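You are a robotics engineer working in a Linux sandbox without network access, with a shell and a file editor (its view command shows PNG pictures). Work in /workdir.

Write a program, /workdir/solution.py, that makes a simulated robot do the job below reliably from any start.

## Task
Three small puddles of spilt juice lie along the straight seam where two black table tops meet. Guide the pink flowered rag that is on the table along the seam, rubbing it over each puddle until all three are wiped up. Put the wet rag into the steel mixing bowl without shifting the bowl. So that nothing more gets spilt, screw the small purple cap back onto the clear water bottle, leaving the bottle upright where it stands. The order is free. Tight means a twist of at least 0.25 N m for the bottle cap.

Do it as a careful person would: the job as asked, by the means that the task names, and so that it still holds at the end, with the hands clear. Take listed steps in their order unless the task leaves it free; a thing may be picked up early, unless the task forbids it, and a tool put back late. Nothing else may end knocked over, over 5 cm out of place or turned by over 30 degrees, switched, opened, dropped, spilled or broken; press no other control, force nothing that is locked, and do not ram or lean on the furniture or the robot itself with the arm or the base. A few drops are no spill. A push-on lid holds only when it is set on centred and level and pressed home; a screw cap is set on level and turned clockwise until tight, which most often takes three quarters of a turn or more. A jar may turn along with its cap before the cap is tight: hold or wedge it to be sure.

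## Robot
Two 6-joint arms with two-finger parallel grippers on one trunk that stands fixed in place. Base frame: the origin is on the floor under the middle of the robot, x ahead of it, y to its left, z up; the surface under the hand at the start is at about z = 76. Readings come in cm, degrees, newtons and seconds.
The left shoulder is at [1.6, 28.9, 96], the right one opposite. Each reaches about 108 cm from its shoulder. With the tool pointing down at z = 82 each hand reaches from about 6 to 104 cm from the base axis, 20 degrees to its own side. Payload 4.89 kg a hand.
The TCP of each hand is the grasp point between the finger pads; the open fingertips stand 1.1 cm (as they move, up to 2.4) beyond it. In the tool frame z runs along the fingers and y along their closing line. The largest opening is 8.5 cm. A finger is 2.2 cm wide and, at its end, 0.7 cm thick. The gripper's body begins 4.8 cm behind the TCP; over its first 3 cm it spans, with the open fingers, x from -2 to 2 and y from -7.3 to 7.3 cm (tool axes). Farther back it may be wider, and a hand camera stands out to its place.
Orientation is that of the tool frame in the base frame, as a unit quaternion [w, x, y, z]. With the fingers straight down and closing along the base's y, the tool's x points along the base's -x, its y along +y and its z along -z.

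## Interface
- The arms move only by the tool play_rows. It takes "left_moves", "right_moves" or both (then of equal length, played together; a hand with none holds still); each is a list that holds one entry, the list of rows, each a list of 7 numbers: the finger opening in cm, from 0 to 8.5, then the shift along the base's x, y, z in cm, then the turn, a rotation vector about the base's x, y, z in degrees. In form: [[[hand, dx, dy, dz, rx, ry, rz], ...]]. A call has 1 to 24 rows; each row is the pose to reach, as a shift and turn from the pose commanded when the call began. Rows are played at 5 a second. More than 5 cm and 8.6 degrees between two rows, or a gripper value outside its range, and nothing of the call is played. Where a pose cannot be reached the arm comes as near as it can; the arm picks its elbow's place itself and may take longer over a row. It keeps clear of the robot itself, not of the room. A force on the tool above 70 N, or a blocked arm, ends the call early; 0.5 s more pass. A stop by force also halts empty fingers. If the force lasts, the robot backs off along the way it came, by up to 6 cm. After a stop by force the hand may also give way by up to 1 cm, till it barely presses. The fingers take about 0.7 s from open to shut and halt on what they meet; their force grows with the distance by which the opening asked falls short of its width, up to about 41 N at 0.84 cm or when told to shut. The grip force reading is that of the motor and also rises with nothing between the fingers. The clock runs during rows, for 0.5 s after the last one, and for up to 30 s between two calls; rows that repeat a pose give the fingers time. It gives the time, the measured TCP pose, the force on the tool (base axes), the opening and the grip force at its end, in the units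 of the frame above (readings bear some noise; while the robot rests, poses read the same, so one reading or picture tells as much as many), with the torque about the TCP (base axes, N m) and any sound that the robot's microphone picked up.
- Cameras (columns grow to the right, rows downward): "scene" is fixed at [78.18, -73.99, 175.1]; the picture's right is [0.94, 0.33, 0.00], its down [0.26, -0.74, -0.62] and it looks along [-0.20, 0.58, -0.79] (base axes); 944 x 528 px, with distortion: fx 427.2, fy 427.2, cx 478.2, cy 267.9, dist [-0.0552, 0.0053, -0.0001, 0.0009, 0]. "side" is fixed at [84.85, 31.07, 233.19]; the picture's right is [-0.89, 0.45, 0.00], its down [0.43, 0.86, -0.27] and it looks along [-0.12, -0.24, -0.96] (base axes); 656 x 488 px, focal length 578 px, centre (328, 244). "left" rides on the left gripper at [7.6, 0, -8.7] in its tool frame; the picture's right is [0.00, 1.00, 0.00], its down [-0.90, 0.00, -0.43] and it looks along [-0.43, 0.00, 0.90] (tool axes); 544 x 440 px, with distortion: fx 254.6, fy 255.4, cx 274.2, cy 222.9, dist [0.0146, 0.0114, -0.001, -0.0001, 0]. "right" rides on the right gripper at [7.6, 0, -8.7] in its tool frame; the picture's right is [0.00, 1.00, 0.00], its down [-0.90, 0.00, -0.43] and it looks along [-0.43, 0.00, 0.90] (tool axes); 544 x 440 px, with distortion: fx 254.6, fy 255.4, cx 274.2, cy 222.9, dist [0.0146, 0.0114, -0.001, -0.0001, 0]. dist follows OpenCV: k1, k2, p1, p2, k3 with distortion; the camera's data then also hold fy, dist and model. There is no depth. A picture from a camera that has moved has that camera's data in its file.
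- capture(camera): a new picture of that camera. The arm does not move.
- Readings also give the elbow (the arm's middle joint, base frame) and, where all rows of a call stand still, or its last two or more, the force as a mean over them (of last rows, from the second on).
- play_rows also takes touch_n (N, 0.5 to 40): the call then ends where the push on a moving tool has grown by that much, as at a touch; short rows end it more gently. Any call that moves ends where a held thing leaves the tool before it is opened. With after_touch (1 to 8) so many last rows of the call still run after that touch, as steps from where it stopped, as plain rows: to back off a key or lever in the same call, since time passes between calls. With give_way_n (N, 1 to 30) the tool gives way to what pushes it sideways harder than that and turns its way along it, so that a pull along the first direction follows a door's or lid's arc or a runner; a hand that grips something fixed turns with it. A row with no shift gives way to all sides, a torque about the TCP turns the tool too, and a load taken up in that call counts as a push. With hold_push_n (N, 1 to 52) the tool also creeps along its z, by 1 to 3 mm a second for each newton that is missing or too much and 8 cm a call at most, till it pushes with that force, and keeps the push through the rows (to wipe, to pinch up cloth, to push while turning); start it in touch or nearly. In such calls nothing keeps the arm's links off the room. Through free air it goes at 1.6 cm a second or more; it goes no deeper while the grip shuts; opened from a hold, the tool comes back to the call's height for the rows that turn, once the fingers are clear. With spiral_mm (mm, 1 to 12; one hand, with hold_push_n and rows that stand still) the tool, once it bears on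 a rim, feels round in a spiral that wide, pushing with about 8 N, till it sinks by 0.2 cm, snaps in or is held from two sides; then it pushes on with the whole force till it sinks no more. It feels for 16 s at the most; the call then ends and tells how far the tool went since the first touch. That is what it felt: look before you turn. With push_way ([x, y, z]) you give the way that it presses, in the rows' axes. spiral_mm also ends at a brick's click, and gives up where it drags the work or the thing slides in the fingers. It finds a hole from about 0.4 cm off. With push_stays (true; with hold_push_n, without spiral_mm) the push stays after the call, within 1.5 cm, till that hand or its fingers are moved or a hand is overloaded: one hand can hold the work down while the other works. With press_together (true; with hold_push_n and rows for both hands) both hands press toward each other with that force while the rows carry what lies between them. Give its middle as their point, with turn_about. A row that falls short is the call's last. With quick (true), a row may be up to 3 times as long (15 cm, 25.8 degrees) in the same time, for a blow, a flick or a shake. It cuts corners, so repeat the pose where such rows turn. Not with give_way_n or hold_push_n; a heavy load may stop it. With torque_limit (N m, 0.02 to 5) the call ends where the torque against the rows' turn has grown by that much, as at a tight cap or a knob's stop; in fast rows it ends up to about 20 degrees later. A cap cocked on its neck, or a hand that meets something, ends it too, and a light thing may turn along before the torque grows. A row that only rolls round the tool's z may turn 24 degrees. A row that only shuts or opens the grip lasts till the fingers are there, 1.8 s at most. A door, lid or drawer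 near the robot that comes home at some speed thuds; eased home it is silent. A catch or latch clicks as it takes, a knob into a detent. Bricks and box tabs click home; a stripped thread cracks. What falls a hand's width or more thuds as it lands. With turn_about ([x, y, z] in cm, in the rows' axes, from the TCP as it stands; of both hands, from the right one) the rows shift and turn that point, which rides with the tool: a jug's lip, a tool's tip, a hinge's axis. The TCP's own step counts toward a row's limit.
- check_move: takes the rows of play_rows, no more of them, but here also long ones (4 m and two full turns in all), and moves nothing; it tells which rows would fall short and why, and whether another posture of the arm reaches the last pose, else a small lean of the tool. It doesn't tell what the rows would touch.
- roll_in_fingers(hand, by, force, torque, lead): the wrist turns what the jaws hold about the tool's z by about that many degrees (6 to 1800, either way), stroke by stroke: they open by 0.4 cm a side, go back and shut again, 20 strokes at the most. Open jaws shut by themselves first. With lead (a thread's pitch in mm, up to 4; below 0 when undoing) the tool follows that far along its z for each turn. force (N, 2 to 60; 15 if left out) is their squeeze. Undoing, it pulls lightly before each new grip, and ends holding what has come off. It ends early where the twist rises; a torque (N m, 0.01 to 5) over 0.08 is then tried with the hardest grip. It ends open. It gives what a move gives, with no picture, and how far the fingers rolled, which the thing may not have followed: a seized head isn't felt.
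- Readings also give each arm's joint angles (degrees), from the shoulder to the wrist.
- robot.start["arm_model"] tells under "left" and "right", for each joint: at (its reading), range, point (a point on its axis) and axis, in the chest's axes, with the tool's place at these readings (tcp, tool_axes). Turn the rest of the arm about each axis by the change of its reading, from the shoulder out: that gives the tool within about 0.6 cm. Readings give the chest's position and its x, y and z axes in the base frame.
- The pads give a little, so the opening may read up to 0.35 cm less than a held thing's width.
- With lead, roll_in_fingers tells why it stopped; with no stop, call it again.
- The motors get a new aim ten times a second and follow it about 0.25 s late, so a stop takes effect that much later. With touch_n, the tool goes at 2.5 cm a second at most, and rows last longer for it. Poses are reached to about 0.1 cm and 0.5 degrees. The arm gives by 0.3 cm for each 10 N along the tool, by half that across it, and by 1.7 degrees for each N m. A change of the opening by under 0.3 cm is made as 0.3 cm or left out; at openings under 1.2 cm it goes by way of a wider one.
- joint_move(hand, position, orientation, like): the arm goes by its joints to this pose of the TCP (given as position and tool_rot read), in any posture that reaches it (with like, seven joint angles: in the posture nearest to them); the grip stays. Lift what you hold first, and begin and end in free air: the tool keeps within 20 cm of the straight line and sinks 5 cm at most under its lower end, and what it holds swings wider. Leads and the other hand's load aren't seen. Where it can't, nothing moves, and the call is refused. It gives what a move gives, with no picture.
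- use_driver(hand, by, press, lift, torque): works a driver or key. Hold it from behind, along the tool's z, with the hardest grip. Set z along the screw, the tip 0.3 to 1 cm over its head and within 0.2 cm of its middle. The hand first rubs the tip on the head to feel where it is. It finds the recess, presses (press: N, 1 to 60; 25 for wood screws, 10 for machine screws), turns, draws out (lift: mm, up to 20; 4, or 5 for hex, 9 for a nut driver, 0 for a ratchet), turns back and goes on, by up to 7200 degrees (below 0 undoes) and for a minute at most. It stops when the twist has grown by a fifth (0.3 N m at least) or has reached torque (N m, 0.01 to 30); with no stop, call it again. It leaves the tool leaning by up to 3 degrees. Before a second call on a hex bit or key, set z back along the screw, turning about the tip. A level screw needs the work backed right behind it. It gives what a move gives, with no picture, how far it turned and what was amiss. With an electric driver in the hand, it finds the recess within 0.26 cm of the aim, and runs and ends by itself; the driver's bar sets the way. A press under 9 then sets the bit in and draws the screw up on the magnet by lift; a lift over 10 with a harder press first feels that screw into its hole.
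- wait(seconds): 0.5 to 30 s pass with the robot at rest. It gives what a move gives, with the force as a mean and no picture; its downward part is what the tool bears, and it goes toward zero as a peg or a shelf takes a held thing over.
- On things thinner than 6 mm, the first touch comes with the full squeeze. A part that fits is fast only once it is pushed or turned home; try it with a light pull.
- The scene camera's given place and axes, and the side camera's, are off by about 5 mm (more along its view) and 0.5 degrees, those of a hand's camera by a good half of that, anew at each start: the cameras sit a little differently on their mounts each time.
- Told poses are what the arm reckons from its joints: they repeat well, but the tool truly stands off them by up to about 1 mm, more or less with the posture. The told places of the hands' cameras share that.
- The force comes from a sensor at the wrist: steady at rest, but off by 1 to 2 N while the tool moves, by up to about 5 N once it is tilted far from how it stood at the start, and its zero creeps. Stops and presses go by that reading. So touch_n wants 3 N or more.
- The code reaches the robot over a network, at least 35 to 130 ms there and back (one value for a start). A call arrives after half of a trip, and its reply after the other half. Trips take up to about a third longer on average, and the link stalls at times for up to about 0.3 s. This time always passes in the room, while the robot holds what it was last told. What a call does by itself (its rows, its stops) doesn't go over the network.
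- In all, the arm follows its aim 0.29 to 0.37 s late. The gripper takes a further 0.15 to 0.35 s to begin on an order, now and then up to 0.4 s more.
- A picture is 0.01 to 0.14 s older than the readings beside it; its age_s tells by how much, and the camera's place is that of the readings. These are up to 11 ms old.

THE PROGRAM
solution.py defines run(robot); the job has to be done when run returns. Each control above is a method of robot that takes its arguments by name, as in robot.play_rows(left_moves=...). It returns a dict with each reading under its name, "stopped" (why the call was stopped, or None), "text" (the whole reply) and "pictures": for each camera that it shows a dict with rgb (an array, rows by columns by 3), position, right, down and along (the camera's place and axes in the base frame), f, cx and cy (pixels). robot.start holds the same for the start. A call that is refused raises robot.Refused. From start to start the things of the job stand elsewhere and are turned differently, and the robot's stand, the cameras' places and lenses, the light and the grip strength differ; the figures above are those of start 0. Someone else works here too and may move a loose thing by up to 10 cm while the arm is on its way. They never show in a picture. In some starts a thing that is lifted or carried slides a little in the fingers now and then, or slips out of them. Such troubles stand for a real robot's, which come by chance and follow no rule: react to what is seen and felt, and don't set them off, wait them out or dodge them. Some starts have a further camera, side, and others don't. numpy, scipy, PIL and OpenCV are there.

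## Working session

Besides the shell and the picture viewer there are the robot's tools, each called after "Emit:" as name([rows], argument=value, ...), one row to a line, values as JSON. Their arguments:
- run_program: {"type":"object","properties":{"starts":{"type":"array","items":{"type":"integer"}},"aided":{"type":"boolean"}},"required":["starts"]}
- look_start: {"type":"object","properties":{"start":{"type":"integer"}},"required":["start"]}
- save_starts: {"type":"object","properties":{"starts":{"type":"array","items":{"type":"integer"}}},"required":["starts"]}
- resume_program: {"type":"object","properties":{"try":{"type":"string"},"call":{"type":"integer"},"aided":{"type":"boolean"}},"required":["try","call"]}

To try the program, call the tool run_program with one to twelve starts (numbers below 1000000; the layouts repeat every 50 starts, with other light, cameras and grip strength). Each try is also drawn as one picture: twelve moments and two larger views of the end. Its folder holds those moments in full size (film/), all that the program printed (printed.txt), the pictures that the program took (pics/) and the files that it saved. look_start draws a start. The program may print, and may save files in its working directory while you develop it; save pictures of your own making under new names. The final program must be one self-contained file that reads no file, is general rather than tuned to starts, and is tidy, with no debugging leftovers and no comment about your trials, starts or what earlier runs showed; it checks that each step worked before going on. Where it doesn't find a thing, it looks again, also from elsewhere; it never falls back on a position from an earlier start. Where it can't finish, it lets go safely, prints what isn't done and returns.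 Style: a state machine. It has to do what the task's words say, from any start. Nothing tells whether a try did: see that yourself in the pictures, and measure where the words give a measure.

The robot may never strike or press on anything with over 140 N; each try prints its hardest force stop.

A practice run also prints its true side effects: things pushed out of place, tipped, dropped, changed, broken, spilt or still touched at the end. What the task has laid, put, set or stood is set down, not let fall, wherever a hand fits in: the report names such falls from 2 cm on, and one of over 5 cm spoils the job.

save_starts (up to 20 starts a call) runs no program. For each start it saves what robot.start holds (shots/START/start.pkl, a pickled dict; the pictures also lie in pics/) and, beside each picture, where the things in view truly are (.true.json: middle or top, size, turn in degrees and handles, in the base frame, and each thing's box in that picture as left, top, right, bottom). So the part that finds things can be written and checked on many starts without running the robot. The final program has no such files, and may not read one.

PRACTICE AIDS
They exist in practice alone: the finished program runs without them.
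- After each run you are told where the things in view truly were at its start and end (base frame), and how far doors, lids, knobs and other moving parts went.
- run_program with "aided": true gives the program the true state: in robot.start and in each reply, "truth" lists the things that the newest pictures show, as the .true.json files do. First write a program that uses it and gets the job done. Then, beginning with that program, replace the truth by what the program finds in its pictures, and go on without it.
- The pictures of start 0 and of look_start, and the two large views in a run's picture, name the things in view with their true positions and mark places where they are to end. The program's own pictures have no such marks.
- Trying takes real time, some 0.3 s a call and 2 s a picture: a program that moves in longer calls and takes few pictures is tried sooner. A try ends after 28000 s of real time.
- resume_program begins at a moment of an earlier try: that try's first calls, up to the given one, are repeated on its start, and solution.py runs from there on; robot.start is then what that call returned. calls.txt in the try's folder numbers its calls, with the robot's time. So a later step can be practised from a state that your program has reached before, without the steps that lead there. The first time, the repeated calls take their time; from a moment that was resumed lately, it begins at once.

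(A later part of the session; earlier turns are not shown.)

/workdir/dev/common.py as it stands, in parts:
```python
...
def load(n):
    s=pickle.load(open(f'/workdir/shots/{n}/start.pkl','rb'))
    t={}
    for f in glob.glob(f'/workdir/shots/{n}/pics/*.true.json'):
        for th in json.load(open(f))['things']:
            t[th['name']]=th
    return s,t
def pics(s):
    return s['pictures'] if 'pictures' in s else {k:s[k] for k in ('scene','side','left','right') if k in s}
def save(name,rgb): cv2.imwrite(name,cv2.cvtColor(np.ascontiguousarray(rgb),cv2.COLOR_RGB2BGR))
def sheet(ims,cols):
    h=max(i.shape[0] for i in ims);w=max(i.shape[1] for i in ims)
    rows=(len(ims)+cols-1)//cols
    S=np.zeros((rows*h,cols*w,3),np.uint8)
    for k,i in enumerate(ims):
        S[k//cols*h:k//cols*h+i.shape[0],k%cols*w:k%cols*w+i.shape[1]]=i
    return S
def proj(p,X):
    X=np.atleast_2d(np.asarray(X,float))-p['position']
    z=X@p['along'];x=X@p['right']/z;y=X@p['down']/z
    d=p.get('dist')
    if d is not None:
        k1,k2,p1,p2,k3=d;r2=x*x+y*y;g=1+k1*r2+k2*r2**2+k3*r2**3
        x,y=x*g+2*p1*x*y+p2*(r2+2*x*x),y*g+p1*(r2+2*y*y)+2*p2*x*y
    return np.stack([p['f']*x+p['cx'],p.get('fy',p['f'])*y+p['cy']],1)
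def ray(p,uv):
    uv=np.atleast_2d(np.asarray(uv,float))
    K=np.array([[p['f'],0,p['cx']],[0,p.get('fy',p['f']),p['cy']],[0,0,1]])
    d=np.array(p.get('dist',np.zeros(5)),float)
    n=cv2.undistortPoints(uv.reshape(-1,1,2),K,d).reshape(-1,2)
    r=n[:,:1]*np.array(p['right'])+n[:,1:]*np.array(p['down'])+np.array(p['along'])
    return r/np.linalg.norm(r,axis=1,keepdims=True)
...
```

View /workdir/dev/a.png

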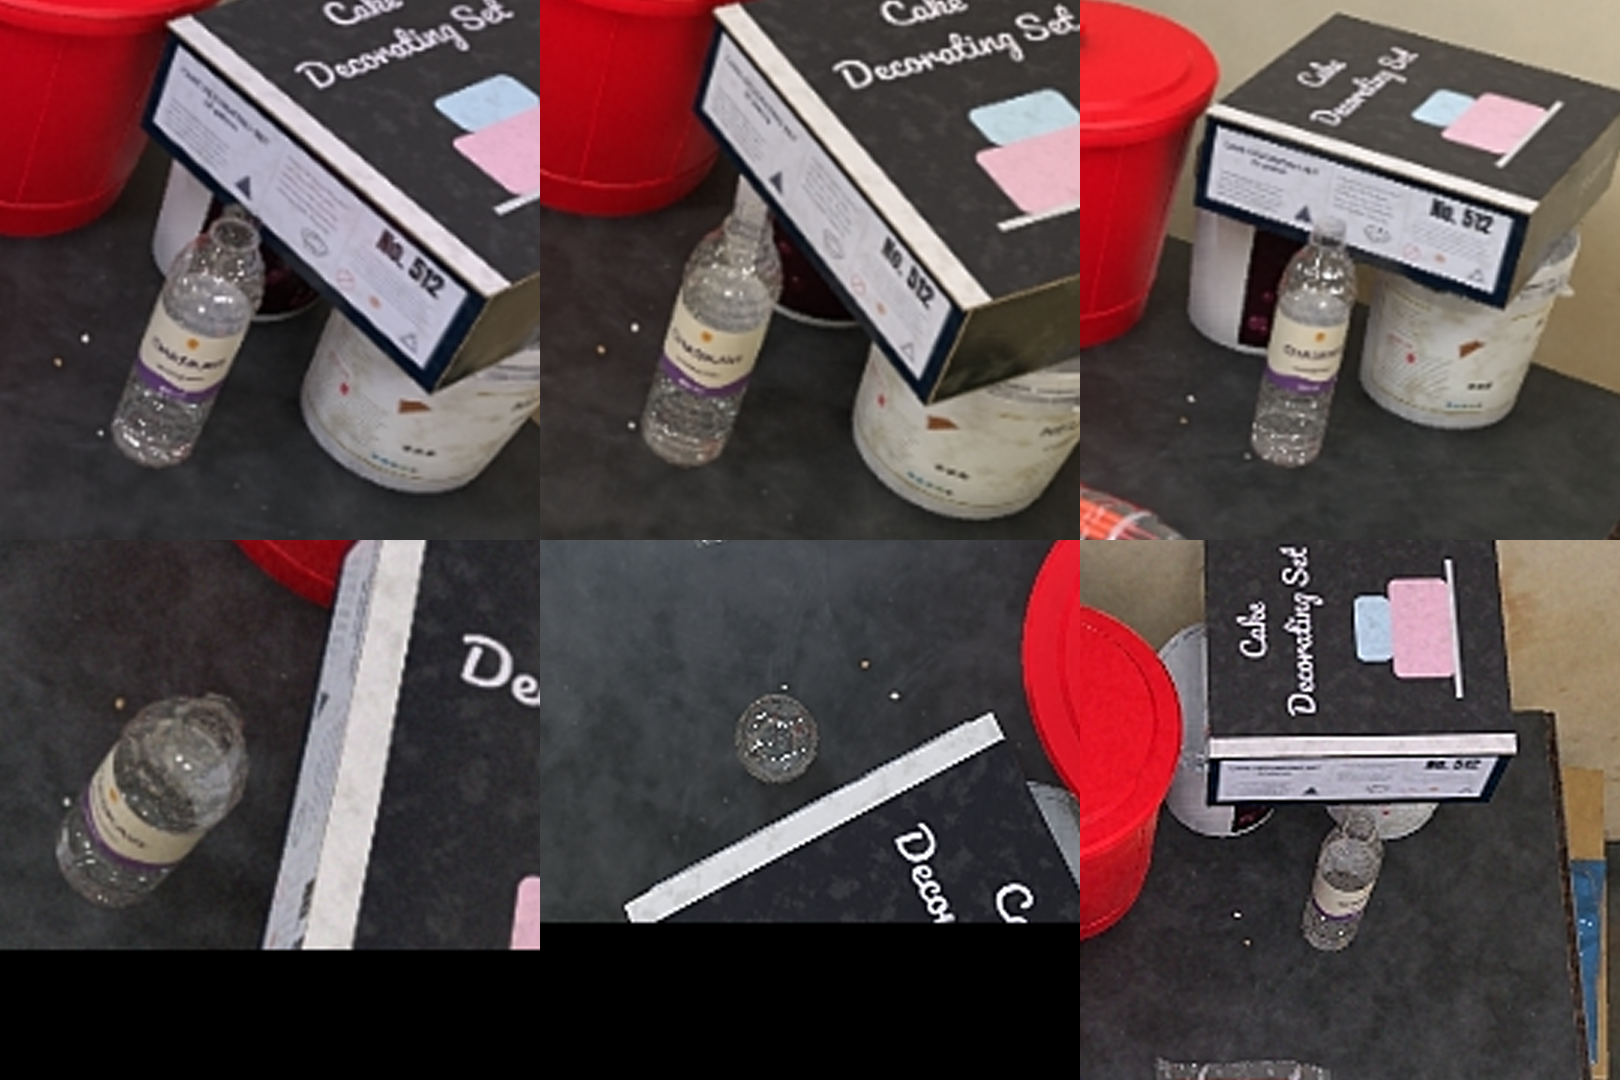

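```bash
cd /workdir/dev && cat >> common.py <<'EOF'
def tri(obs):
    A=np.zeros((3,3));b=np.zeros(3)
    for o,r in obs:
        M=np.eye(3)-np.outer(r,r);A+=M;b+=M@o
    return np.linalg.solve(A,b)
EOF
python3 -c "
from common import *
def ob(n,c,xy):
    s,t=load(n);p=pics(s)[c];b=np.array(t['water bottle']['centre'])
    u,v=proj(p,b+[0,5,5])[0]
    r=ray(p,[u-90+xy[0]/3,v-90+xy[1]/3])[0]
    return p['position']-[b[0],b[1],0],r
print('TL',tri([ob(1,'scene',(172,22)),ob(4,'scene',(176,8)),ob(5,'scene',(127,110)),ob(0,'side',(450,172)),ob(1,'side',(130,218))]))
print('TR',tri([ob(1,'scene',(490,298)),ob(4,'scene',(422,308)),ob(5,'scene',(451,215)),ob(0,'side',(85,365)),ob(1,'side',(436,212))]))
print('BR',tri([ob(1,'scene',(432,392)),ob(4,'scene',(382,403)),ob(5,'scene',(428,308))]))
print('BL',tri([ob(1,'scene',(143,125)),ob(4,'scene',(155,110)),ob(5,'scene',(115,205))]))
print('band',tri([ob(1,'scene',(167,380)),ob(4,'scene',(155,380)),ob(5,'scene',(220,385))]))
# orthophoto of the table from the side camera
for n in (1,):
    s,t=load(n);p=pics(s)['side']
    xs=np.arange(20,135,0.125);ys=np.arange(90,-110,-0.125)
    G=np.stack(np.meshgrid(xs[::-1],ys,indexing='ij'),-1).reshape(-1,2)
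    uv=proj(p,np.c_[G,np.full(len(G),76.)]).reshape(len(xs),len(ys),2).astype(np.float32)
    im=cv2.remap(p['rgb'],uv[...,0],uv[...,1],cv2.INTER_CUBIC)
    for x in range(20,135,10):
        r=int((xs[-1]-x)*8);cv2.line(im,(0,r),(15,r),(255,255,0));cv2.putText(im,str(x),(18,r+4),0,0.5,(255,255,0))
    for y in range(-100,90,10):
        c=int((90-y)*8);cv2.line(im,(c,0),(c,15),(255,255,0));cv2.putText(im,str(y),(c-12,30),0,0.5,(255,255,0))
    save('a.png',im)
"
```

```text
TL [-14.87152852   4.07311634 103.94994617]
TR [ 13.93627778   4.08688171 103.82118079]
BR [14.06831046  4.06016643 95.17786266]
BL [-15.13123292   4.94103239  94.1473869 ]
band [ 0.2566219  -1.84758159 84.51044836]
```

View /workdir/dev/a.png

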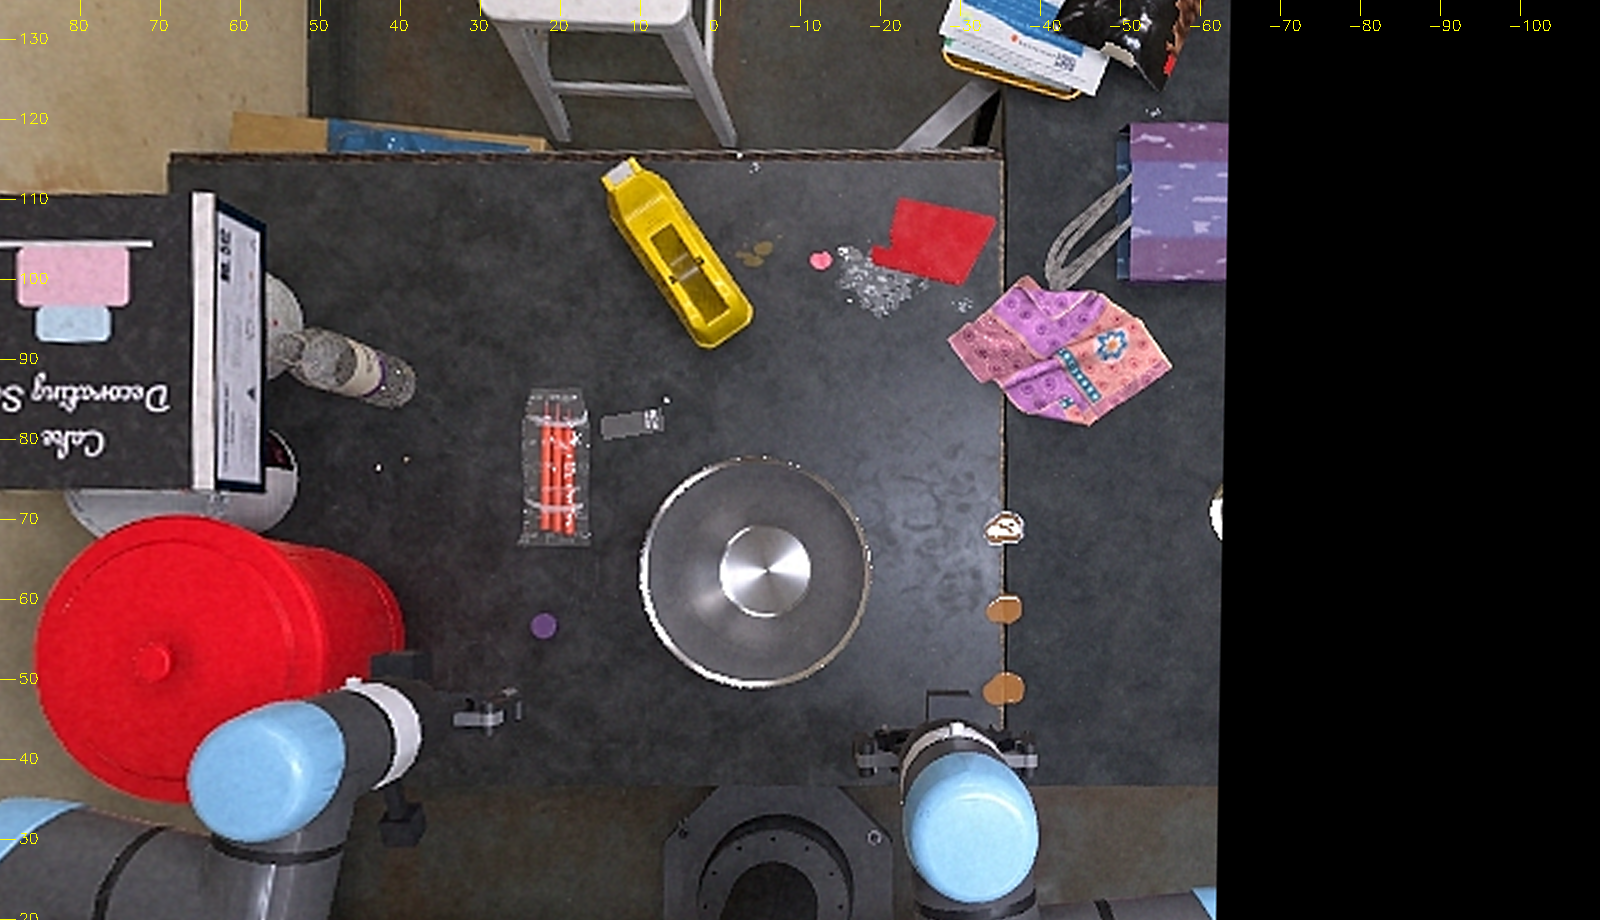

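```bash
cd /workdir/dev && cat > kin.py <<'EOF'
import numpy as np
from scipy.spatial.transform import Rotation as Rot
def rotv(v): return Rot.from_rotvec(np.radians(v)).as_matrix()
DOWN=np.diag([-1.,1.,-1.])
class Model:
    def __init__(s,start,hand):
        m=start['arm_model'][hand]
        A=np.array(start['chest axes'],float).T;c=np.array(start['chest position'],float)
        k=[i for i,a in enumerate(m['axis']) if np.linalg.norm(a)>.5]
        s.k=k
        s.at=np.array(m['at'])[k];s.rng=np.array(m['range'])[k]
        s.pt=np.array(m['point'])[k]@A.T+c;s.ax=np.array(m['axis'])[k]@A.T
        s.ax/=np.linalg.norm(s.ax,axis=1,keepdims=True)
        s.tcp=A@m['tcp']+c;s.R=A@np.array(m['tool_axes']).T
    def fk(s,q):
        R=np.eye(3);t=np.zeros(3);P=[];A=[]
        Rs=Rot.from_rotvec(s.ax*np.radians(q-s.at)[:,None]).as_matrix()
        for i in range(6):
            P.append(R@s.pt[i]+t);A.append(R@s.ax[i])
            t=t+R@(s.pt[i]-Rs[i]@s.pt[i]);R=R@Rs[i]
        return R@s.tcp+t,R@s.R,np.array(P),np.array(A)
    def ik(s,p,R,q):
        q=np.array(q,float)
        for it in range(60):
            p0,R0,P,A=s.fk(q)
            e=np.r_[p-p0,30*Rot.from_matrix(R@R0.T).as_rotvec()]
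            if np.linalg.norm(e)<.01: break
            J=np.r_[np.cross(A,p0-P).T,30*A.T]
            d=np.degrees(np.linalg.solve(J.T@J+1.0*np.eye(6),J.T@e))
            q=np.clip(q+d*min(1,20/np.abs(d).max()),s.rng[:,0],s.rng[:,1])
        return q,np.linalg.norm(e)
    def balls(s,q):
        p,R,P,A=s.fk(q);out=[]
        def seg(a,b,r):
            n=int(np.linalg.norm(b-a)/2)+2
            out.append(np.c_[np.linspace(a,b,n),np.full(n,r)])
        side=P[4]-P[3];side/=np.linalg.norm(side)
        seg(P[1],P[2]+13.1*side,5);seg(P[2]+2*side,P[2]+14*side,5.5);seg(P[2],P[3],3.8)
        seg(P[3]-2*side,P[4],4);w=p-24.2*R[:,2];seg(P[4],w,4);seg(w-2*R[:,2],p-10*R[:,2],4)
        return np.vstack(out)
def cyl(B,c,r,top):
    dr=np.linalg.norm(B[:,:2]-c[:2],axis=1)-r;dz=B[:,2]-top
    return (np.hypot(np.maximum(dr,0),np.maximum(dz,0))+np.minimum(np.maximum(dr,dz),0)-B[:,3]).min()
EOF
python3 -c "
from common import *
from kin import *
s,t=load(1)
L=Model(s,'left');Rm=Model(s,'right')
for dx in(-5,0,5):
  for dy in(-5,0,5):
    cap=np.array([57+dx,22+dy,78.6]);bk=np.array([55.6+dx,50.3+dy]);bo=np.array([87.2+dx,41.1+dy,0])
    o=[]
    for lean in (0,10,15,20,25):
        best=(-99,0)
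        for az in range(-180,1,15):
            d=np.array([np.cos(np.radians(az)),np.sin(np.radians(az)),0])
            R=rotv(np.cross([0,0,1],d)*lean)@DOWN
            q,e=L.ik(cap,R,L.at);c=cyl(L.balls(q),bk,14.3,104.5)
            best=max(best,(round(c,1),az))
        o.append(best)
    zs=[]
    for z in (101,102,103,104,105,106,108):
        q,e=L.ik(bo+[0,0,z],rotv([0,0,90])@DOWN,L.at);zs.append((z,round(e,2),round(q[2]),round(cyl(L.balls(q),bk,14.3,105),1)))
    print(dx,dy,[(float(a),b) for a,b in o]);print('      ',[tuple(float(x) for x in z) for z in zs],np.round(q))
"
```

```text
-5 -5 [(-5.7, 0), (-2.4, -105), (-0.7, -90), (1.0, -90), (2.9, -90)]
       [(101.0, 0.0, 58.0, 15.5), (102.0, 0.0, 57.0, 15.6), (103.0, 0.0, 56.0, 15.6), (104.0, 0.01, 54.0, 15.7), (105.0, 0.01, 53.0, 15.7), (106.0, 0.01, 51.0, 15.7), (108.0, 0.01, 48.0, 15.6)] [-6. 38. 48. 86. 90. 84.]
-5 0 [(-4.4, 0), (-1.3, -120), (0.2, -105), (1.8, -105), (3.4, -105)]
       [(101.0, 0.0, 59.0, 15.6), (102.0, 0.0, 57.0, 15.9), (103.0, 0.0, 56.0, 16.3), (104.0, 0.0, 55.0, 16.7), (105.0, 0.0, 53.0, 17.0), (106.0, 0.0, 52.0, 17.0), (108.0, 0.0, 49.0, 17.0)] [-9. 38. 49. 86. 90. 81.]
-5 5 [(-2.8, 0), (0.2, -120), (1.6, -120), (3.0, -120), (4.5, -120)]
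       [(101.0, 0.0, 58.0, 15.6), (102.0, 0.0, 57.0, 15.9), (103.0, 0.0, 56.0, 16.3), (104.0, 0.0, 54.0, 16.7), (105.0, 0.0, 53.0, 17.1), (106.0, 0.0, 52.0, 17.6), (108.0, 0.0, 48.0, 18.4)] [-13.  38.  48.  86.  90.  77.]
0 -5 [(-5.4, 0), (-2.1, -105), (-0.4, -105), (1.3, -105), (3.0, -90)]
       [(101.0, 0.0, 43.0, 14.5), (102.0, 0.0, 41.0, 14.5), (103.0, 0.0, 39.0, 14.5), (104.0, 0.0, 38.0, 14.4), (105.0, 0.0, 36.0, 14.3), (106.0, 0.0, 34.0, 14.1), (108.0, 0.0, 29.0, 13.6)] [-5. 49. 29. 78. 90. 85.]
0 0 [(-4.2, 0), (-1.0, -120), (0.5, -105), (2.1, -105), (3.7, -105)]
       [(101.0, 0.0, 43.0, 15.4), (102.0, 0.0, 42.0, 15.4), (103.0, 0.0, 40.0, 15.3), (104.0, 0.0, 39.0, 15.2), (105.0, 0.0, 37.0, 15.1), (106.0, 0.0, 35.0, 14.9), (108.0, 0.0, 30.0, 14.3)] [-9. 48. 30. 78. 90. 81.]
0 5 [(-2.7, 0), (0.4, -135), (1.9, -135), (3.3, -120), (4.8, -120)]
       [(101.0, 0.01, 43.0, 15.5), (102.0, 0.01, 42.0, 15.6), (103.0, 0.01, 40.0, 15.6), (104.0, 0.0, 38.0, 15.5), (105.0, 0.0, 36.0, 15.3), (106.0, 0.0, 34.0, 15.1), (108.0, 0.0, 30.0, 14.5)] [-12.  48.  30.  78.  90.  78.]
5 -5 [(-5.2, 0), (-1.9, -105), (-0.1, -105), (1.6, -105), (3.2, -90)]
       [(101.0, 0.0, 17.0, 6.8), (102.0, 0.01, 13.0, 5.9), (103.0, 0.01, 7.0, 4.3), (104.0, 3.78, 2.0, 1.7), (105.0, 8.15, 2.0, 0.7), (106.0, 11.91, 2.0, -0.1), (108.0, 17.86, 2.0, -1.8)] [-5. 73.  2. 54. 90. 85.]
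5 0 [(-4.0, 0), (-0.8, -120), (0.8, -120), (2.4, -120), (3.9, -105)]
       [(101.0, 0.0, 19.0, 7.6), (102.0, 0.0, 15.0, 6.9), (103.0, 0.0, 10.0, 5.6), (104.0, 1.28, 2.0, 2.8), (105.0, 6.28, 2.0, 1.5), (106.0, 10.31, 2.0, 0.6), (108.0, 16.25, 2.0, -1.4)] [-8. 72.  2. 54. 90. 82.]
5 5 [(-2.7, 0), (0.5, -120), (2.0, -120), (3.5, -120), (5.0, -120)]
       [(101.0, 0.0, 18.0, 7.8), (102.0, 0.0, 14.0, 7.0), (103.0, 0.0, 9.0, 5.6), (104.0, 2.53, 2.0, 2.7), (105.0, 7.19, 2.0, 1.6), (106.0, 11.08, 2.0, 0.7), (108.0, 17.01, 2.0, -1.2)] [-12.  72.   2.  54.  90.  78.]
```

```bash
cd /workdir/dev && cat > explib.py <<'EOF'
import numpy as np, cv2, time, pickle
from scipy.spatial.transform import Rotation as Rot
def rotv(v): return Rot.from_rotvec(np.radians(v)).as_matrix()
DOWN=np.diag([-1.,1.,-1.])
def yawR(a): return rotv([0,0,a])@DOWN
class X:
    def __init__(s,robot):
        s.r=robot;s.last=robot.start;s.w={h:robot.start[h+'_width'] for h in('left','right')}
    def pose(s,h):
        q=s.last[h+'_tool_rot']
        return np.array(s.last[h+'_position'],float),Rot.from_quat([q[1],q[2],q[3],q[0]]).as_matrix()
    def show(s,h,tag=''):
        l=s.last;p,R=s.pose(h)
        print(tag,'t',l['time_s'],h,p,'rv',np.round(Rot.from_matrix(R@DOWN.T).as_rotvec(degrees=True),1),'F',l[h+'_contact_force'],'T',l[h+'_ft_torque'],'w',l[h+'_width'],'g',l[h+'_grip_force'],'stop',l['stopped'],[ (k,v) for k,v in l.items() if 'sound' in k])
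    def rows(s,h,rows,**k):
        s.last=s.r.play_rows(**{h+'_moves':[[[float(x) for x in r] for r in rows]]},**k);return s.last
    def go(s,h,p,R=None,w=None,step=4.5,**k):
        if w is not None: s.w[h]=w
        p0,R0=s.pose(h);R=R0 if R is None else R
        d=np.array(p,float)-p0;rv=Rot.from_matrix(R@R0.T).as_rotvec(degrees=True)
        n=int(max(np.linalg.norm(d)/step,np.linalg.norm(rv)/8))+1
        done=0
        while done<n:
            m=min(24,n-done)
            s.rows(h,[[s.w[h],*(d*(i+1)/n),*(rv*(i+1)/n)] for i in range(m)],**k);done+=m
            if s.last['stopped']: break
        s.show(h,'go')
    def grip(s,h,w,n=4,**k):
        s.w[h]=w;s.rows(h,[[w,0,0,0,0,0,0]]*n,**k);s.show(h,'grip')
    def cap(s,c):
        r=s.r.capture(camera=c);return r['pictures'][c]
EOF
cat > e1.py <<'EOF'
def run(robot):
    x=X(robot)
    print({k:v for k,v in robot.start.items() if k not in('pictures','arm_model','text')})
    print([m for m in dir(robot) if not m.startswith('_')])
    t0=time.time()
    x.go('right',[88,-42,100],yawR(0))
    print(x.last['text']);print(x.last.keys(),x.last.get('pictures',{}).keys(),time.time()-t0)
    x.cap('right')
    x.go('right',[91.3,-42.1,84],yawR(0),w=6)
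    x.cap('right')
    x.go('right',[91.3,-42.1,76],touch_n=4,step=1)
    x.grip('right',6,n=4,hold_push_n=6)
    x.grip('right',0,n=8,hold_push_n=6)
    print(x.last['text'])
    x.cap('right')
    x.go('right',[88,-42.1,100],step=3)
    x.cap('right');x.cap('scene')
    x.go('right',[76,-35.5,92],step=3)
    x.go('right',[76,-35.5,82],step=3)
    x.go('right',[76,-35.5,76],touch_n=4,step=1)
    x.cap('right');x.cap('scene')
    x.go('right',[43,-35.5,x.pose('right')[0][2]],step=1.5,hold_push_n=6)
    print(x.last['text'])
    x.cap('right');x.cap('scene')
    x.go('right',[76,-35.5,x.pose('right')[0][2]],step=1.5,hold_push_n=6)
    x.cap('right');x.cap('scene')
    x.go('right',[72,-35.5,106])
    x.cap('right');x.cap('scene');x.cap('side')
    print(time.time()-t0)
    x.go('left',[80,30,114],yawR(45));x.cap('left')
    x.go('left',[84,28,104],yawR(70));x.cap('left')
    x.go('left',[87.2,33,103],yawR(90));x.cap('left')
    x.go('left',[87.2,38,107],yawR(90),w=3);x.cap('left')
    x.go('left',[87.2,41.1,104],yawR(90));x.cap('left');x.cap('scene');x.cap('side')
    print(time.time()-t0)
EOF
cat explib.py e1.py > ../solution.py
```

```text
(no output)
```

Emit:
run_program(starts=[1], aided=true)

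```text
start 1: the program crashed; ended at 0 s after 1 calls; force stops 0; side effects: none; picture: runs/004_start1/film.png
truly, at the start (base frame, cm): spare flowered rag middle [91.3, -42.1, 76.7], its own corners [[92.7, -27.9, 76.1], [85.5, -42.9, 76.2], [89.2, -55.9, 76.2], [94.5, -40.6, 78.5]], 41% lying open; steel mixing bowl middle [63.9, -5.5, 82.2], turned -90.0 degrees; water bottle middle [87.2, 41.1, 87.8], turned 38.0 degrees; bucket lid middle [55.6, 50.3, 103.8], turned 90.0 degrees; bottle cap middle [57.0, 22.0, 76.7], turned 90.0 degrees; red bucket middle [55.6, 50.3, 88.8], turned 90.0 degrees; birthday candle pack middle [76.7, 20.8, 76.9], turned 90.0 degrees
truly, at the end (base frame, cm): spare flowered rag middle [91.3, -42.1, 76.7], its own corners [[92.7, -27.9, 76.1], [85.5, -42.9, 76.2], [89.2, -55.9, 76.2], [94.5, -40.6, 78.5]], 41% lying open; steel mixing bowl middle [63.9, -5.5, 82.2], turned -90.0 degrees; water bottle middle [87.2, 41.1, 87.8], turned 38.0 degrees; bucket lid middle [55.6, 50.3, 103.8], turned 90.0 degrees; bottle cap middle [57.0, 22.0, 76.7], turned 90.0 degrees; red bucket middle [55.6, 50.3, 88.8], turned 90.0 degrees; birthday candle pack middle [76.7, 20.8, 76.9], turned 90.0 degrees
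, 0.0], 'right_ft_torque': [0.0, 0.0, 0.0], 'right_width': 8.51, 'right_grip_force': 0.1, 'right_joint angles': [5.3, -4.4, 0.0, 91.4, 86.9, 90.0, 5.2], 'right_elbow': [2.69, -41.59, 138.39], 'chest position': [0.0, -0.01, 96.0], 'chest axes': [[1.0, 0.0, 0.0], [0.0, 1.0, 0.0], [0.0, 0.0, 1.0]], 'truth': [{'name': 'spare flowered rag', 'centre': [91.3, -42.1, 76.7], 'corners': [[81.8, -45.2, 76.8], [89.2, -55.9, 76.2], [100.2, -37.8, 77.4], [92.7, -27.9, 76.1]], 'top_z': 79.1, 'own_corners': [[92.7, -27.9, 76.1], [85.5, -42.9, 76.2], [89.2, -55.9, 76.2], [94.5, -40.6, 78.5]], 'lies_open': 0.41}, {'name': 'steel mixing bowl', 'centre': [63.9, -5.5, 82.2], 'size': [26.0, 25.6, 12.5], 'yaw': -90.0, 'tilt': 0, 'foot_top_z': [76.0, 88.5]}, {'name': 'water bottle', 'centre': [87.2, 41.1, 87.8], 'size': [6.1, 5.9, 23.5], 'yaw': 38.0, 'tilt': 0, 'foot_top_z': [76.0, 99.5]}, {'name': 'bucket lid', 'centre': [55.6, 50.3, 103.8], 'size': [28.6, 28.6, 4.3], 'yaw': 90.0, 'tilt': 0, 'foot_top_z': [101.6, 105.9], 'handles': [[55.6, 50.3, 105.4]]}, {'name': 'bottle cap', 'centre': [57.0, 22.0, 76.7], 'size': [3.1, 3.0, 1.4], 'yaw': 90.0, 'tilt': 0, 'foot_top_z': [76.0, 77.4]}, {'name': 'red bucket', 'centre': [55.6, 50.3, 88.8], 'size': [26.8, 26.1, 25.5], 'yaw': 90.0, 'tilt': 0, 'foot_top_z': [76.0, 101.5]}, {'name': 'birthday candle pack', 'centre': [76.7, 20.8, 76.9], 'size': [8.2, 19.6, 1.8], 'yaw': 90.0, 'tilt': 0, 'foot_top_z': [76.0, 77.7]}]}
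['Refused', 'start']
Traceback (most recent call last):
  File "solution.py", line 37, in run
    x.go('right',[88,-42,100],yawR(0))
    ~~~~^^^^^^^^^^^^^^^^^^^^^^^^^^^^^^
  File "solution.py", line 25, in go
    s.rows(h,[[s.w[h],*(d*(i+1)/n),*(rv*(i+1)/n)] for i in range(m)],**k);done+=m
    ~~~~~~^^^^^^^^^^^^^^^^^^^^^^^^^^^^^^^^^^^^^^^^^^^^^^^^^^^^^^^^^^^^^^^
  File "solution.py", line 16, in rows
    s.last=s.r.play_rows(**{h+'_moves':[[[float(x) for x in r] for r in rows]]},**k);return s.last
           ~~~~~~~~~~~~~^^^^^^^^^^^^^^^^^^^^^^^^^^^^^^^^^^^^^^^^^^^^^^^^^^^^^^^^^^^^
Refused: 8.51 is not a number from 0 to 8.5
```

```bash
cd /workdir/dev && sed -i "s/s.w={h:robot.start\[h+'_width'\] for/s.w={h:min(8.5,robot.start[h+'_width']) for/" explib.py && sed -i '/print({k:v for k,v in robot.start/d' e1.py && cat explib.py e1.py > ../solution.py
```

```text
(no output)
```

Emit:
run_program(starts=[1], aided=true)

```text
start 1: the program ran to its end; ended at 46 s after 38 calls; force stops 0; side effects: spare pink rag is still touched; picture: runs/005_start1/film.png
truly, at the start (base frame, cm): spare flowered rag middle [91.3, -42.1, 76.7], its own corners [[92.7, -27.9, 76.1], [85.5, -42.9, 76.2], [89.2, -55.9, 76.2], [94.5, -40.6, 78.5]], 41% lying open; steel mixing bowl middle [63.9, -5.5, 82.2], turned -90.0 degrees; water bottle middle [87.2, 41.1, 87.8], turned 38.0 degrees; bucket lid middle [55.6, 50.3, 103.8], turned 90.0 degrees; bottle cap middle [57.0, 22.0, 76.7], turned 90.0 degrees; red bucket middle [55.6, 50.3, 88.8], turned 90.0 degrees; birthday candle pack middle [76.7, 20.8, 76.9], turned 90.0 degrees
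truly, at the end (base frame, cm): spare flowered rag middle [71.7, -35.3, 99.0], its own corners [[64.7, -34.4, 92.5], [66.2, -33.0, 92.9], [75.5, -35.3, 93.0], [76.4, -34.3, 94.8]], 15% lying open; steel mixing bowl middle [63.9, -5.5, 82.2], turned -90.0 degrees; water bottle middle [87.2, 41.1, 87.8], turned 38.0 degrees; carton lid middle [86.9, 59.6, 103.3], turned to -0.0 degrees (shut 0.0, open 115.0); decorating set carton middle [86.9, 59.8, 98.5], turned 90.0 degrees; glaze pail lid middle [94.2, 59.5, 93.6], turned 32.0 degrees; berry filling pail lid middle [75.3, 60.2, 93.6], turned 82.0 degrees; glaze pail handle middle [95.6, 65.0, 88.2], turned to -0.0 degrees (shut 0.0, open 236.0); glaze pail middle [94.2, 59.5, 84.6], turned 32.0 degrees; berry filling pail middle [75.3, 60.2, 84.6], turned 82.0 degrees; bucket lid middle [55.6, 50.3, 103.8], turned 90.0 degrees; birthday candle pack middle [76.7, 20.8, 76.9], turned 90.0 degrees; red bucket middle [55.6, 50.3, 88.8], turned 90.0 degrees; clear tape roll middle [71.0, -65.0, 77.2], turned 110.0 degrees; torn wrapper middle [82.1, 11.3, 76.0], its own corners [[84.1, 7.7, 76.0], [82.9, 15.4, 76.0], [80.1, 15.0, 76.1], [81.3, 7.3, 76.0]], 100% lying open; bottle cap middle [57.0, 22.0, 76.7], turned 90.0 degrees
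truly, parts that move: carton lid turns from 0 (shut) to 115 (open) degrees: -0 at the start, -0 to -0 on the way, -0 at the end; glaze pail handle turns from 0 (shut) to 236 (open) degrees: -0 at the start, -0 to -0 on the way, -0 at the end
 0.0, 0.0002], [0.0, 1.0, -0.0001], [-0.0002, 0.0001, 1.0]]
go t 18.7 right [ 87.94 -42.1   99.61] rv [-0.1 -0.5  0. ] F [0.6, -0.1, -0.2] T [-0.02, 0.09, -0.02] w 0.33 g 5.7 stop None []
go t 20.8 right [ 75.97 -35.47  92.09] rv [-0.1 -0.3  0.1] F [0.7, -0.2, 0.0] T [0.03, 0.11, 0.02] w 0.33 g 5.7 stop None []
go t 22.3 right [ 76.06 -35.49  81.93] rv [ 0.  -0.1  0.1] F [0.5, -0.2, 0.4] T [0.03, 0.09, 0.01] w 0.33 g 6.0 stop None []
go t 24.7 right [ 76.09 -35.49  78.67] rv [ 0.  -0.1  0. ] F [0.0, -0.6, 2.1] T [0.03, 0.0, 0.02] w 0.33 g 6.2 stop stopped in row 5 (right hand): the force on the tool changed by as much as was asked; the commanded pose now lies on the row's line, as far along as the tool got []
go t 30.1 right [ 43.03 -35.52  78.65] rv [ 0.1 -0.3  0. ] F [3.7, -0.1, 6.4] T [0.05, 0.11, 0.0] w 0.33 g 5.5 stop None []
time_s: 30.1
left_position: [53.19, 17.65, 114.12]
left_tool_rot: [0.0, 0.0, 1.0, 0.0]
left_contact_force: [0.0, -0.1, 0.8]
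left_ft_torque: [0.02, -0.02, 0.0]
left_width: 8.51
left_grip_force: 0.0
left_joint angles: [12.7, 3.0, 0.0, 87.3, 90.2, 90.0, 12.7]
left_elbow: [7.98, 40.8, 138.39]
right_position: [43.03, -35.52, 78.65]
right_tool_rot: [0.003, 0.0, 1.0, 0.001]
right_contact_force: [3.7, -0.1, 6.4]
right_ft_torque: [0.05, 0.11, 0.0]
right_width: 0.33
right_grip_force: 5.5
right_joint angles: [-11.1, 10.1, 0.0, 143.4, 153.8, 89.9, -11.1]
right_elbow: [13.39, -42.7, 137.8]
right joints allow a turn about the tool's z of: [180.0, -160.0]
chest position: [0.0, -0.0, 96.0]
chest axes: [[1.0, 0.0, 0.0], [0.0, 1.0, -0.0001], [0.0, 0.0001, 1.0]]
go t 35.3 right [ 75.87 -35.48  78.6 ] rv [0.  0.  0.1] F [-1.6, -0.4, 4.8] T [0.04, 0.09, 0.02] w 0.33 g 5.8 stop None []
go t 37.5 right [ 72.04 -35.57 105.89] rv [ 0.  -0.2  0. ] F [0.7, -0.8, -0.3] T [0.1, 0.1, 0.01] w 0.33 g 6.1 stop None []
111.26429915428162
go t 39.8 left [ 79.97  29.99 114.01] rv [ 0.   0.2 44.8] F [0.0, -0.3, 1.0] T [0.04, -0.03, 0.0] w 8.51 g 0.1 stop None []
go t 41.4 left [ 83.99  28.04 104.  ] rv [ 0.1 -0.1 70.4] F [0.4, -0.1, 1.7] T [0.01, 0.02, 0.0] w 8.51 g 0.0 stop None []
go t 42.7 left [ 87.22  33.02 103.03] rv [ 0.1 -0.3 89.8] F [-0.5, -0.1, 0.3] T [0.01, -0.08, 0.0] w 8.51 g 0.2 stop None []
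go t 44.5 left [ 87.22  37.93 106.92] rv [-0.3  0.  89.8] F [-0.3, -0.4, 1.0] T [0.05, -0.06, 0.0] w 3.0 g 0.1 stop None []
go t 45.5 left [ 87.19  41.13 104.04] rv [ 0.3  0.4 90.3] F [0.1, -0.3, 0.8] T [0.04, -0.03, 0.0] w 3.0 g 0.1 stop None []
131.0171446800232
```

```bash
cd /workdir/runs/005_start1 && ls . pics film && cat calls.txt | cut -c1-200 && head -70 printed.txt | cut -c1-330
```

```text
.:
calls.txt
film
film.png
pics
printed.txt
solution.py

film:
00_0s.png
01_8s.png
02_16s.png
03_25s.png
04_25s.png
05_30s.png
06_30s.png
07_35s.png
08_35s.png
09_43s.png
10_46s.png
11_46s.png

pics:
000_left.json
000_left.png
000_right.json
000_right.png
000_scene.json
000_scene.png
000_side.json
000_side.png
002_right.json
002_right.png
004_right.json
004_right.png
010_right.json
010_right.png
012_right.json
012_right.png
013_scene.json
013_scene.png
018_right.json
018_right.png
019_scene.json
019_scene.png
022_right.json
022_right.png
023_scene.json
023_scene.png
026_right.json
026_right.png
027_scene.json
027_scene.png
029_right.json
029_right.png
030_scene.json
030_scene.png
031_side.json
031_side.png
033_left.json
033_left.png
035_left.json
035_left.png
038_left.json
038_left.png
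040_left.json
040_left.png
042_left.json
042_left.png
043_scene.json
043_scene.png
044_side.json
044_side.png
1 2.7 s play_rows
2 2.8 s capture
3 4.2 s play_rows
4 4.3 s capture
5 7.8 s play_rows
6 9.3 s play_rows
7 16.4 s play_rows
8 16.4 s capture
9 18.7 s play_rows
10 18.8 s capture
11 18.8 s capture
12 20.8 s play_rows
13 22.3 s play_rows
14 24.7 s play_rows
15 24.8 s capture
16 24.8 s capture
17 30.1 s play_rows
18 30.2 s capture
19 30.2 s capture
20 35.3 s play_rows
21 35.4 s capture
22 35.4 s capture
23 37.5 s play_rows
24 37.6 s capture
25 37.6 s capture
26 37.7 s capture
27 39.8 s play_rows
28 39.9 s capture
29 41.4 s play_rows
30 41.4 s capture
31 42.7 s play_rows
32 42.8 s capture
33 44.5 s play_rows
34 44.6 s capture
35 45.5 s play_rows
36 45.5 s capture
37 45.6 s capture
38 45.7 s capture
['Refused', 'start']
go t 2.7 right [ 87.93 -42.01 100.01] rv [0.  0.2 0. ] F [0.7, 0.5, 0.0] T [-0.1, 0.09, 0.0] w 8.51 g 0.1 stop None []
time_s: 2.7
left_position: [53.18, 17.65, 114.13]
left_tool_rot: [0.0, 0.0, 1.0, 0.0]
left_contact_force: [0.0, -0.1, -0.1]
left_ft_torque: [0.02, -0.03, 0.0]
left_width: 8.51
left_grip_force: 0.1
left_joint angles: [12.7, 2.9, 0.0, 87.3, 90.2, 90.0, 12.7]
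left_elbow: [7.98, 40.8, 138.39]
right_position: [87.93, -42.01, 100.01]
right_tool_rot: [-0.002, 0.0, 1.0, 0.0]
right_contact_force: [0.7, 0.5, 0.0]
right_ft_torque: [-0.1, 0.09, 0.0]
right_width: 8.51
right_grip_force: 0.1
right_joint angles: [-9.4, 48.3, 0.0, 41.8, 89.8, 90.0, -9.5]
right_elbow: [37.39, -46.51, 124.29]
right joints allow a turn about the tool's z of: [180.0, -160.0]
chest position: [0.0, -0.0, 96.0]
chest axes: [[1.0, 0.0, 0.0], [0.0, 1.0, -0.0001], [0.0, 0.0001, 1.0]]
dict_keys(['stopped', 'text', 'time_s', 'left_position', 'left_tool_rot', 'left_contact_force', 'left_ft_torque', 'left_width', 'left_grip_force', 'left_joint angles', 'left_elbow', 'right_position', 'right_tool_rot', 'right_contact_force', 'right_ft_torque', 'right_width', 'right_grip_force', 'right_joint angles', 'right_elbow'
go t 4.2 right [ 91.4  -42.07  84.05] rv [-0.2 -0.2  0. ] F [0.8, -0.8, -0.4] T [0.1, 0.12, -0.02] w 6.03 g 0.0 stop None []
go t 7.8 right [ 91.34 -42.09  77.98] rv [-0.2 -0.2  0. ] F [0.2, -0.1, 1.6] T [0.01, 0.04, -0.01] w 6.03 g 0.2 stop stopped in row 8 (right hand): the force on the tool changed by as much as was asked; the commanded pose now lies on the row's line, as far along as the tool got []
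grip t 9.3 right [ 91.35 -42.09  77.95] rv [-0.2 -0.3  0. ] F [-0.2, 0.3, 5.3] T [-0.05, 0.1, -0.02] w 6.03 g 1.2 stop None []
grip t 16.4 right [ 91.31 -42.14  78.52] rv [-0.2 -0.6  0. ] F [-0.5, 0.1, 5.8] T [-0.06, 0.02, -0.01] w 0.37 g 6.9 stop None []
time_s: 16.4
left_position: [53.17, 17.65, 114.13]
left_tool_rot: [0.0, 0.0, 1.0, 0.0]
left_contact_force: [-0.7, 0.2, 0.3]
left_mean force: [-0.61, 0.09, 0.38]
left_ft_torque: [-0.03, -0.11, 0.0]
left_width: 8.51
left_grip_force: 0.0
left_joint angles: [12.7, 2.9, 0.0, 87.3, 90.2, 90.0, 12.7]
left_elbow: [7.98, 40.8, 138.39]
right_position: [91.31, -42.14, 78.52]
right_tool_rot: [0.005, 0.0, 1.0, -0.002]
right_contact_force: [-0.5, 0.1, 5.8]
right_mean force: [-0.42, 0.1, 5.93]
right_ft_torque: [-0.06, 0.02, -0.01]
right_width: 0.37
right_grip_force: 6.9
right_joint angles: [-9.1, 61.4, 0.0, 49.1, 111.1, 90.1, -9.2]
right_elbow: [42.99, -47.19, 116.28]
right joints allow a turn about the tool's z of: [180.0, -160.0]
chest position: [-0.02, -0.0, 96.0]
chest axes: [[1.0, 0.0, 0.0002], [0.0, 1.0, -0.0001], [-0.0002, 0.0001, 1.0]]
go t 18.7 right [ 87.94 -42.1   99.61] rv [-0.1 -0.5  0. ] F [0.6, -0.1, -0.2] T [-0.02, 0.09, -0.02] w 0.33 g 5.7 stop None []
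go t 20.8 right [ 75.97 -35.47  92.09] rv [-0.1 -0.3  0.1] F [0.7, -0.2, 0.0] T [0.03, 0.11, 0.02] w 0.33 g 5.7 stop None []
go t 22.3 right [ 76.06 -35.49  81.93] rv [ 0.  -0.1  0.1] F [0.5, -0.2, 0.4] T [0.03, 0.09, 0.01] w 0.33 g 6.0 stop None []
go t 24.7 right [ 76.09 -35.49  78.67] rv [ 0.  -0.1  0. ] F [0.0, -0.6, 2.1] T [0.03, 0.0, 0.02] w 0.33 g 6.2 stop stopped in row 5 (right hand): the force on the tool changed by as much as was asked; the commanded pose now lies on the row's line, as far along as the tool got []
go t 30.1 right [ 43.03 -35.52  78.65] rv [ 0.1 -0.3  0. ] F [3.7, -0.1, 6.4] T [0.05, 0.11, 0.0] w 0.33 g 5.5 stop None []
time_s: 30.1
left_position: [53.19, 17.65, 114.12]
left_tool_rot: [0.0, 0.0, 1.0, 0.0]
left_contact_force: [0.0, -0.1, 0.8]
left_ft_torque: [0.02, -0.02, 0.0]
left_width: 8.51
left_grip_force: 0.0
left_joint angles: [12.7, 3.0, 0.0, 87.3, 90.2, 90.0, 12.7]
left_elbow: [7.98, 40.8, 138.39]
right_position: [43.03, -35.52, 78.65]
right_tool_rot: [0.003, 0.0, 1.0, 0.001]
right_contact_force: [3.7, -0.1, 6.4]
right_ft_torque: [0.05, 0.11, 0.0]
right_width: 0.33
right_grip_force: 5.5
right_joint angles: [-11.1, 10.1, 0.0, 143.4, 153.8, 89.9, -11.1]
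```

View /workdir/runs/005_start1/film.png

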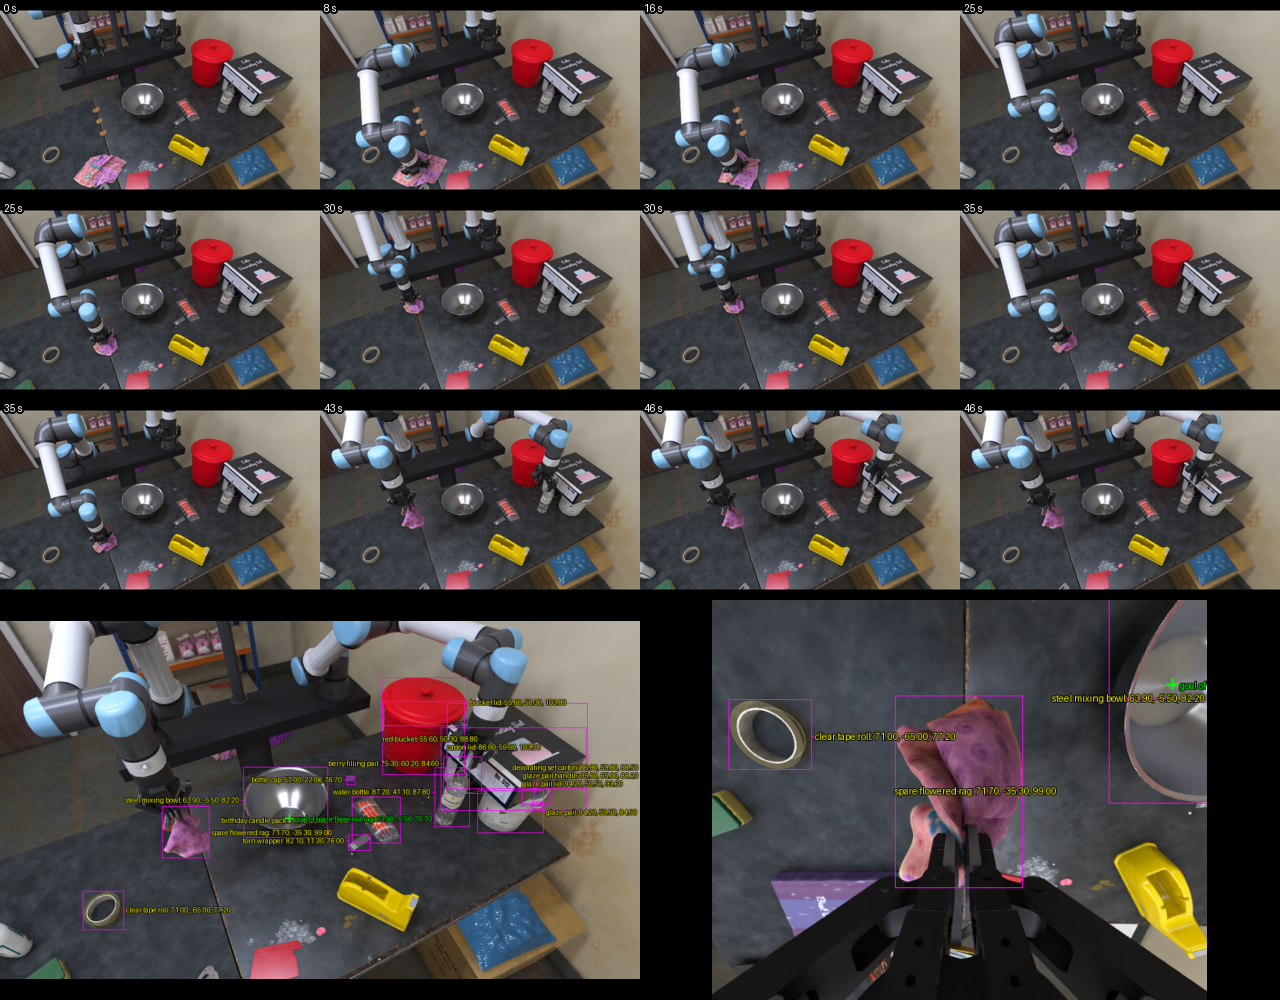

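```bash
cd /workdir/dev && cat >> common.py <<'EOF'
def loadpic(path):
    p=json.load(open(path[:-4]+'.json'))
    for k in('position','right','down','along'):p[k]=np.array(p[k],float)
    p['rgb']=cv2.cvtColor(cv2.imread(path),cv2.COLOR_BGR2RGB);p['name']=os.path.basename(path)[:-4];return p
def runpics(run,cam='*'):
    return [loadpic(f) for f in sorted(glob.glob(f'/workdir/runs/{run}/pics/*_{cam}.png'))]
def lab(p,sc=1):
    im=cv2.resize(p['rgb'],None,fx=sc,fy=sc,interpolation=cv2.INTER_AREA if sc<1 else cv2.INTER_CUBIC).copy()
    cv2.putText(im,p['name'],(5,15),0,0.5,(255,255,0));return im
EOF
python3 -c "
from common import *
save('a.png',sheet([lab(p) for p in runpics('005_start1','right')[1:]],4))
save('b.png',sheet([lab(p) for p in runpics('005_start1','left')],3))
"
```

```text
(no output)
```

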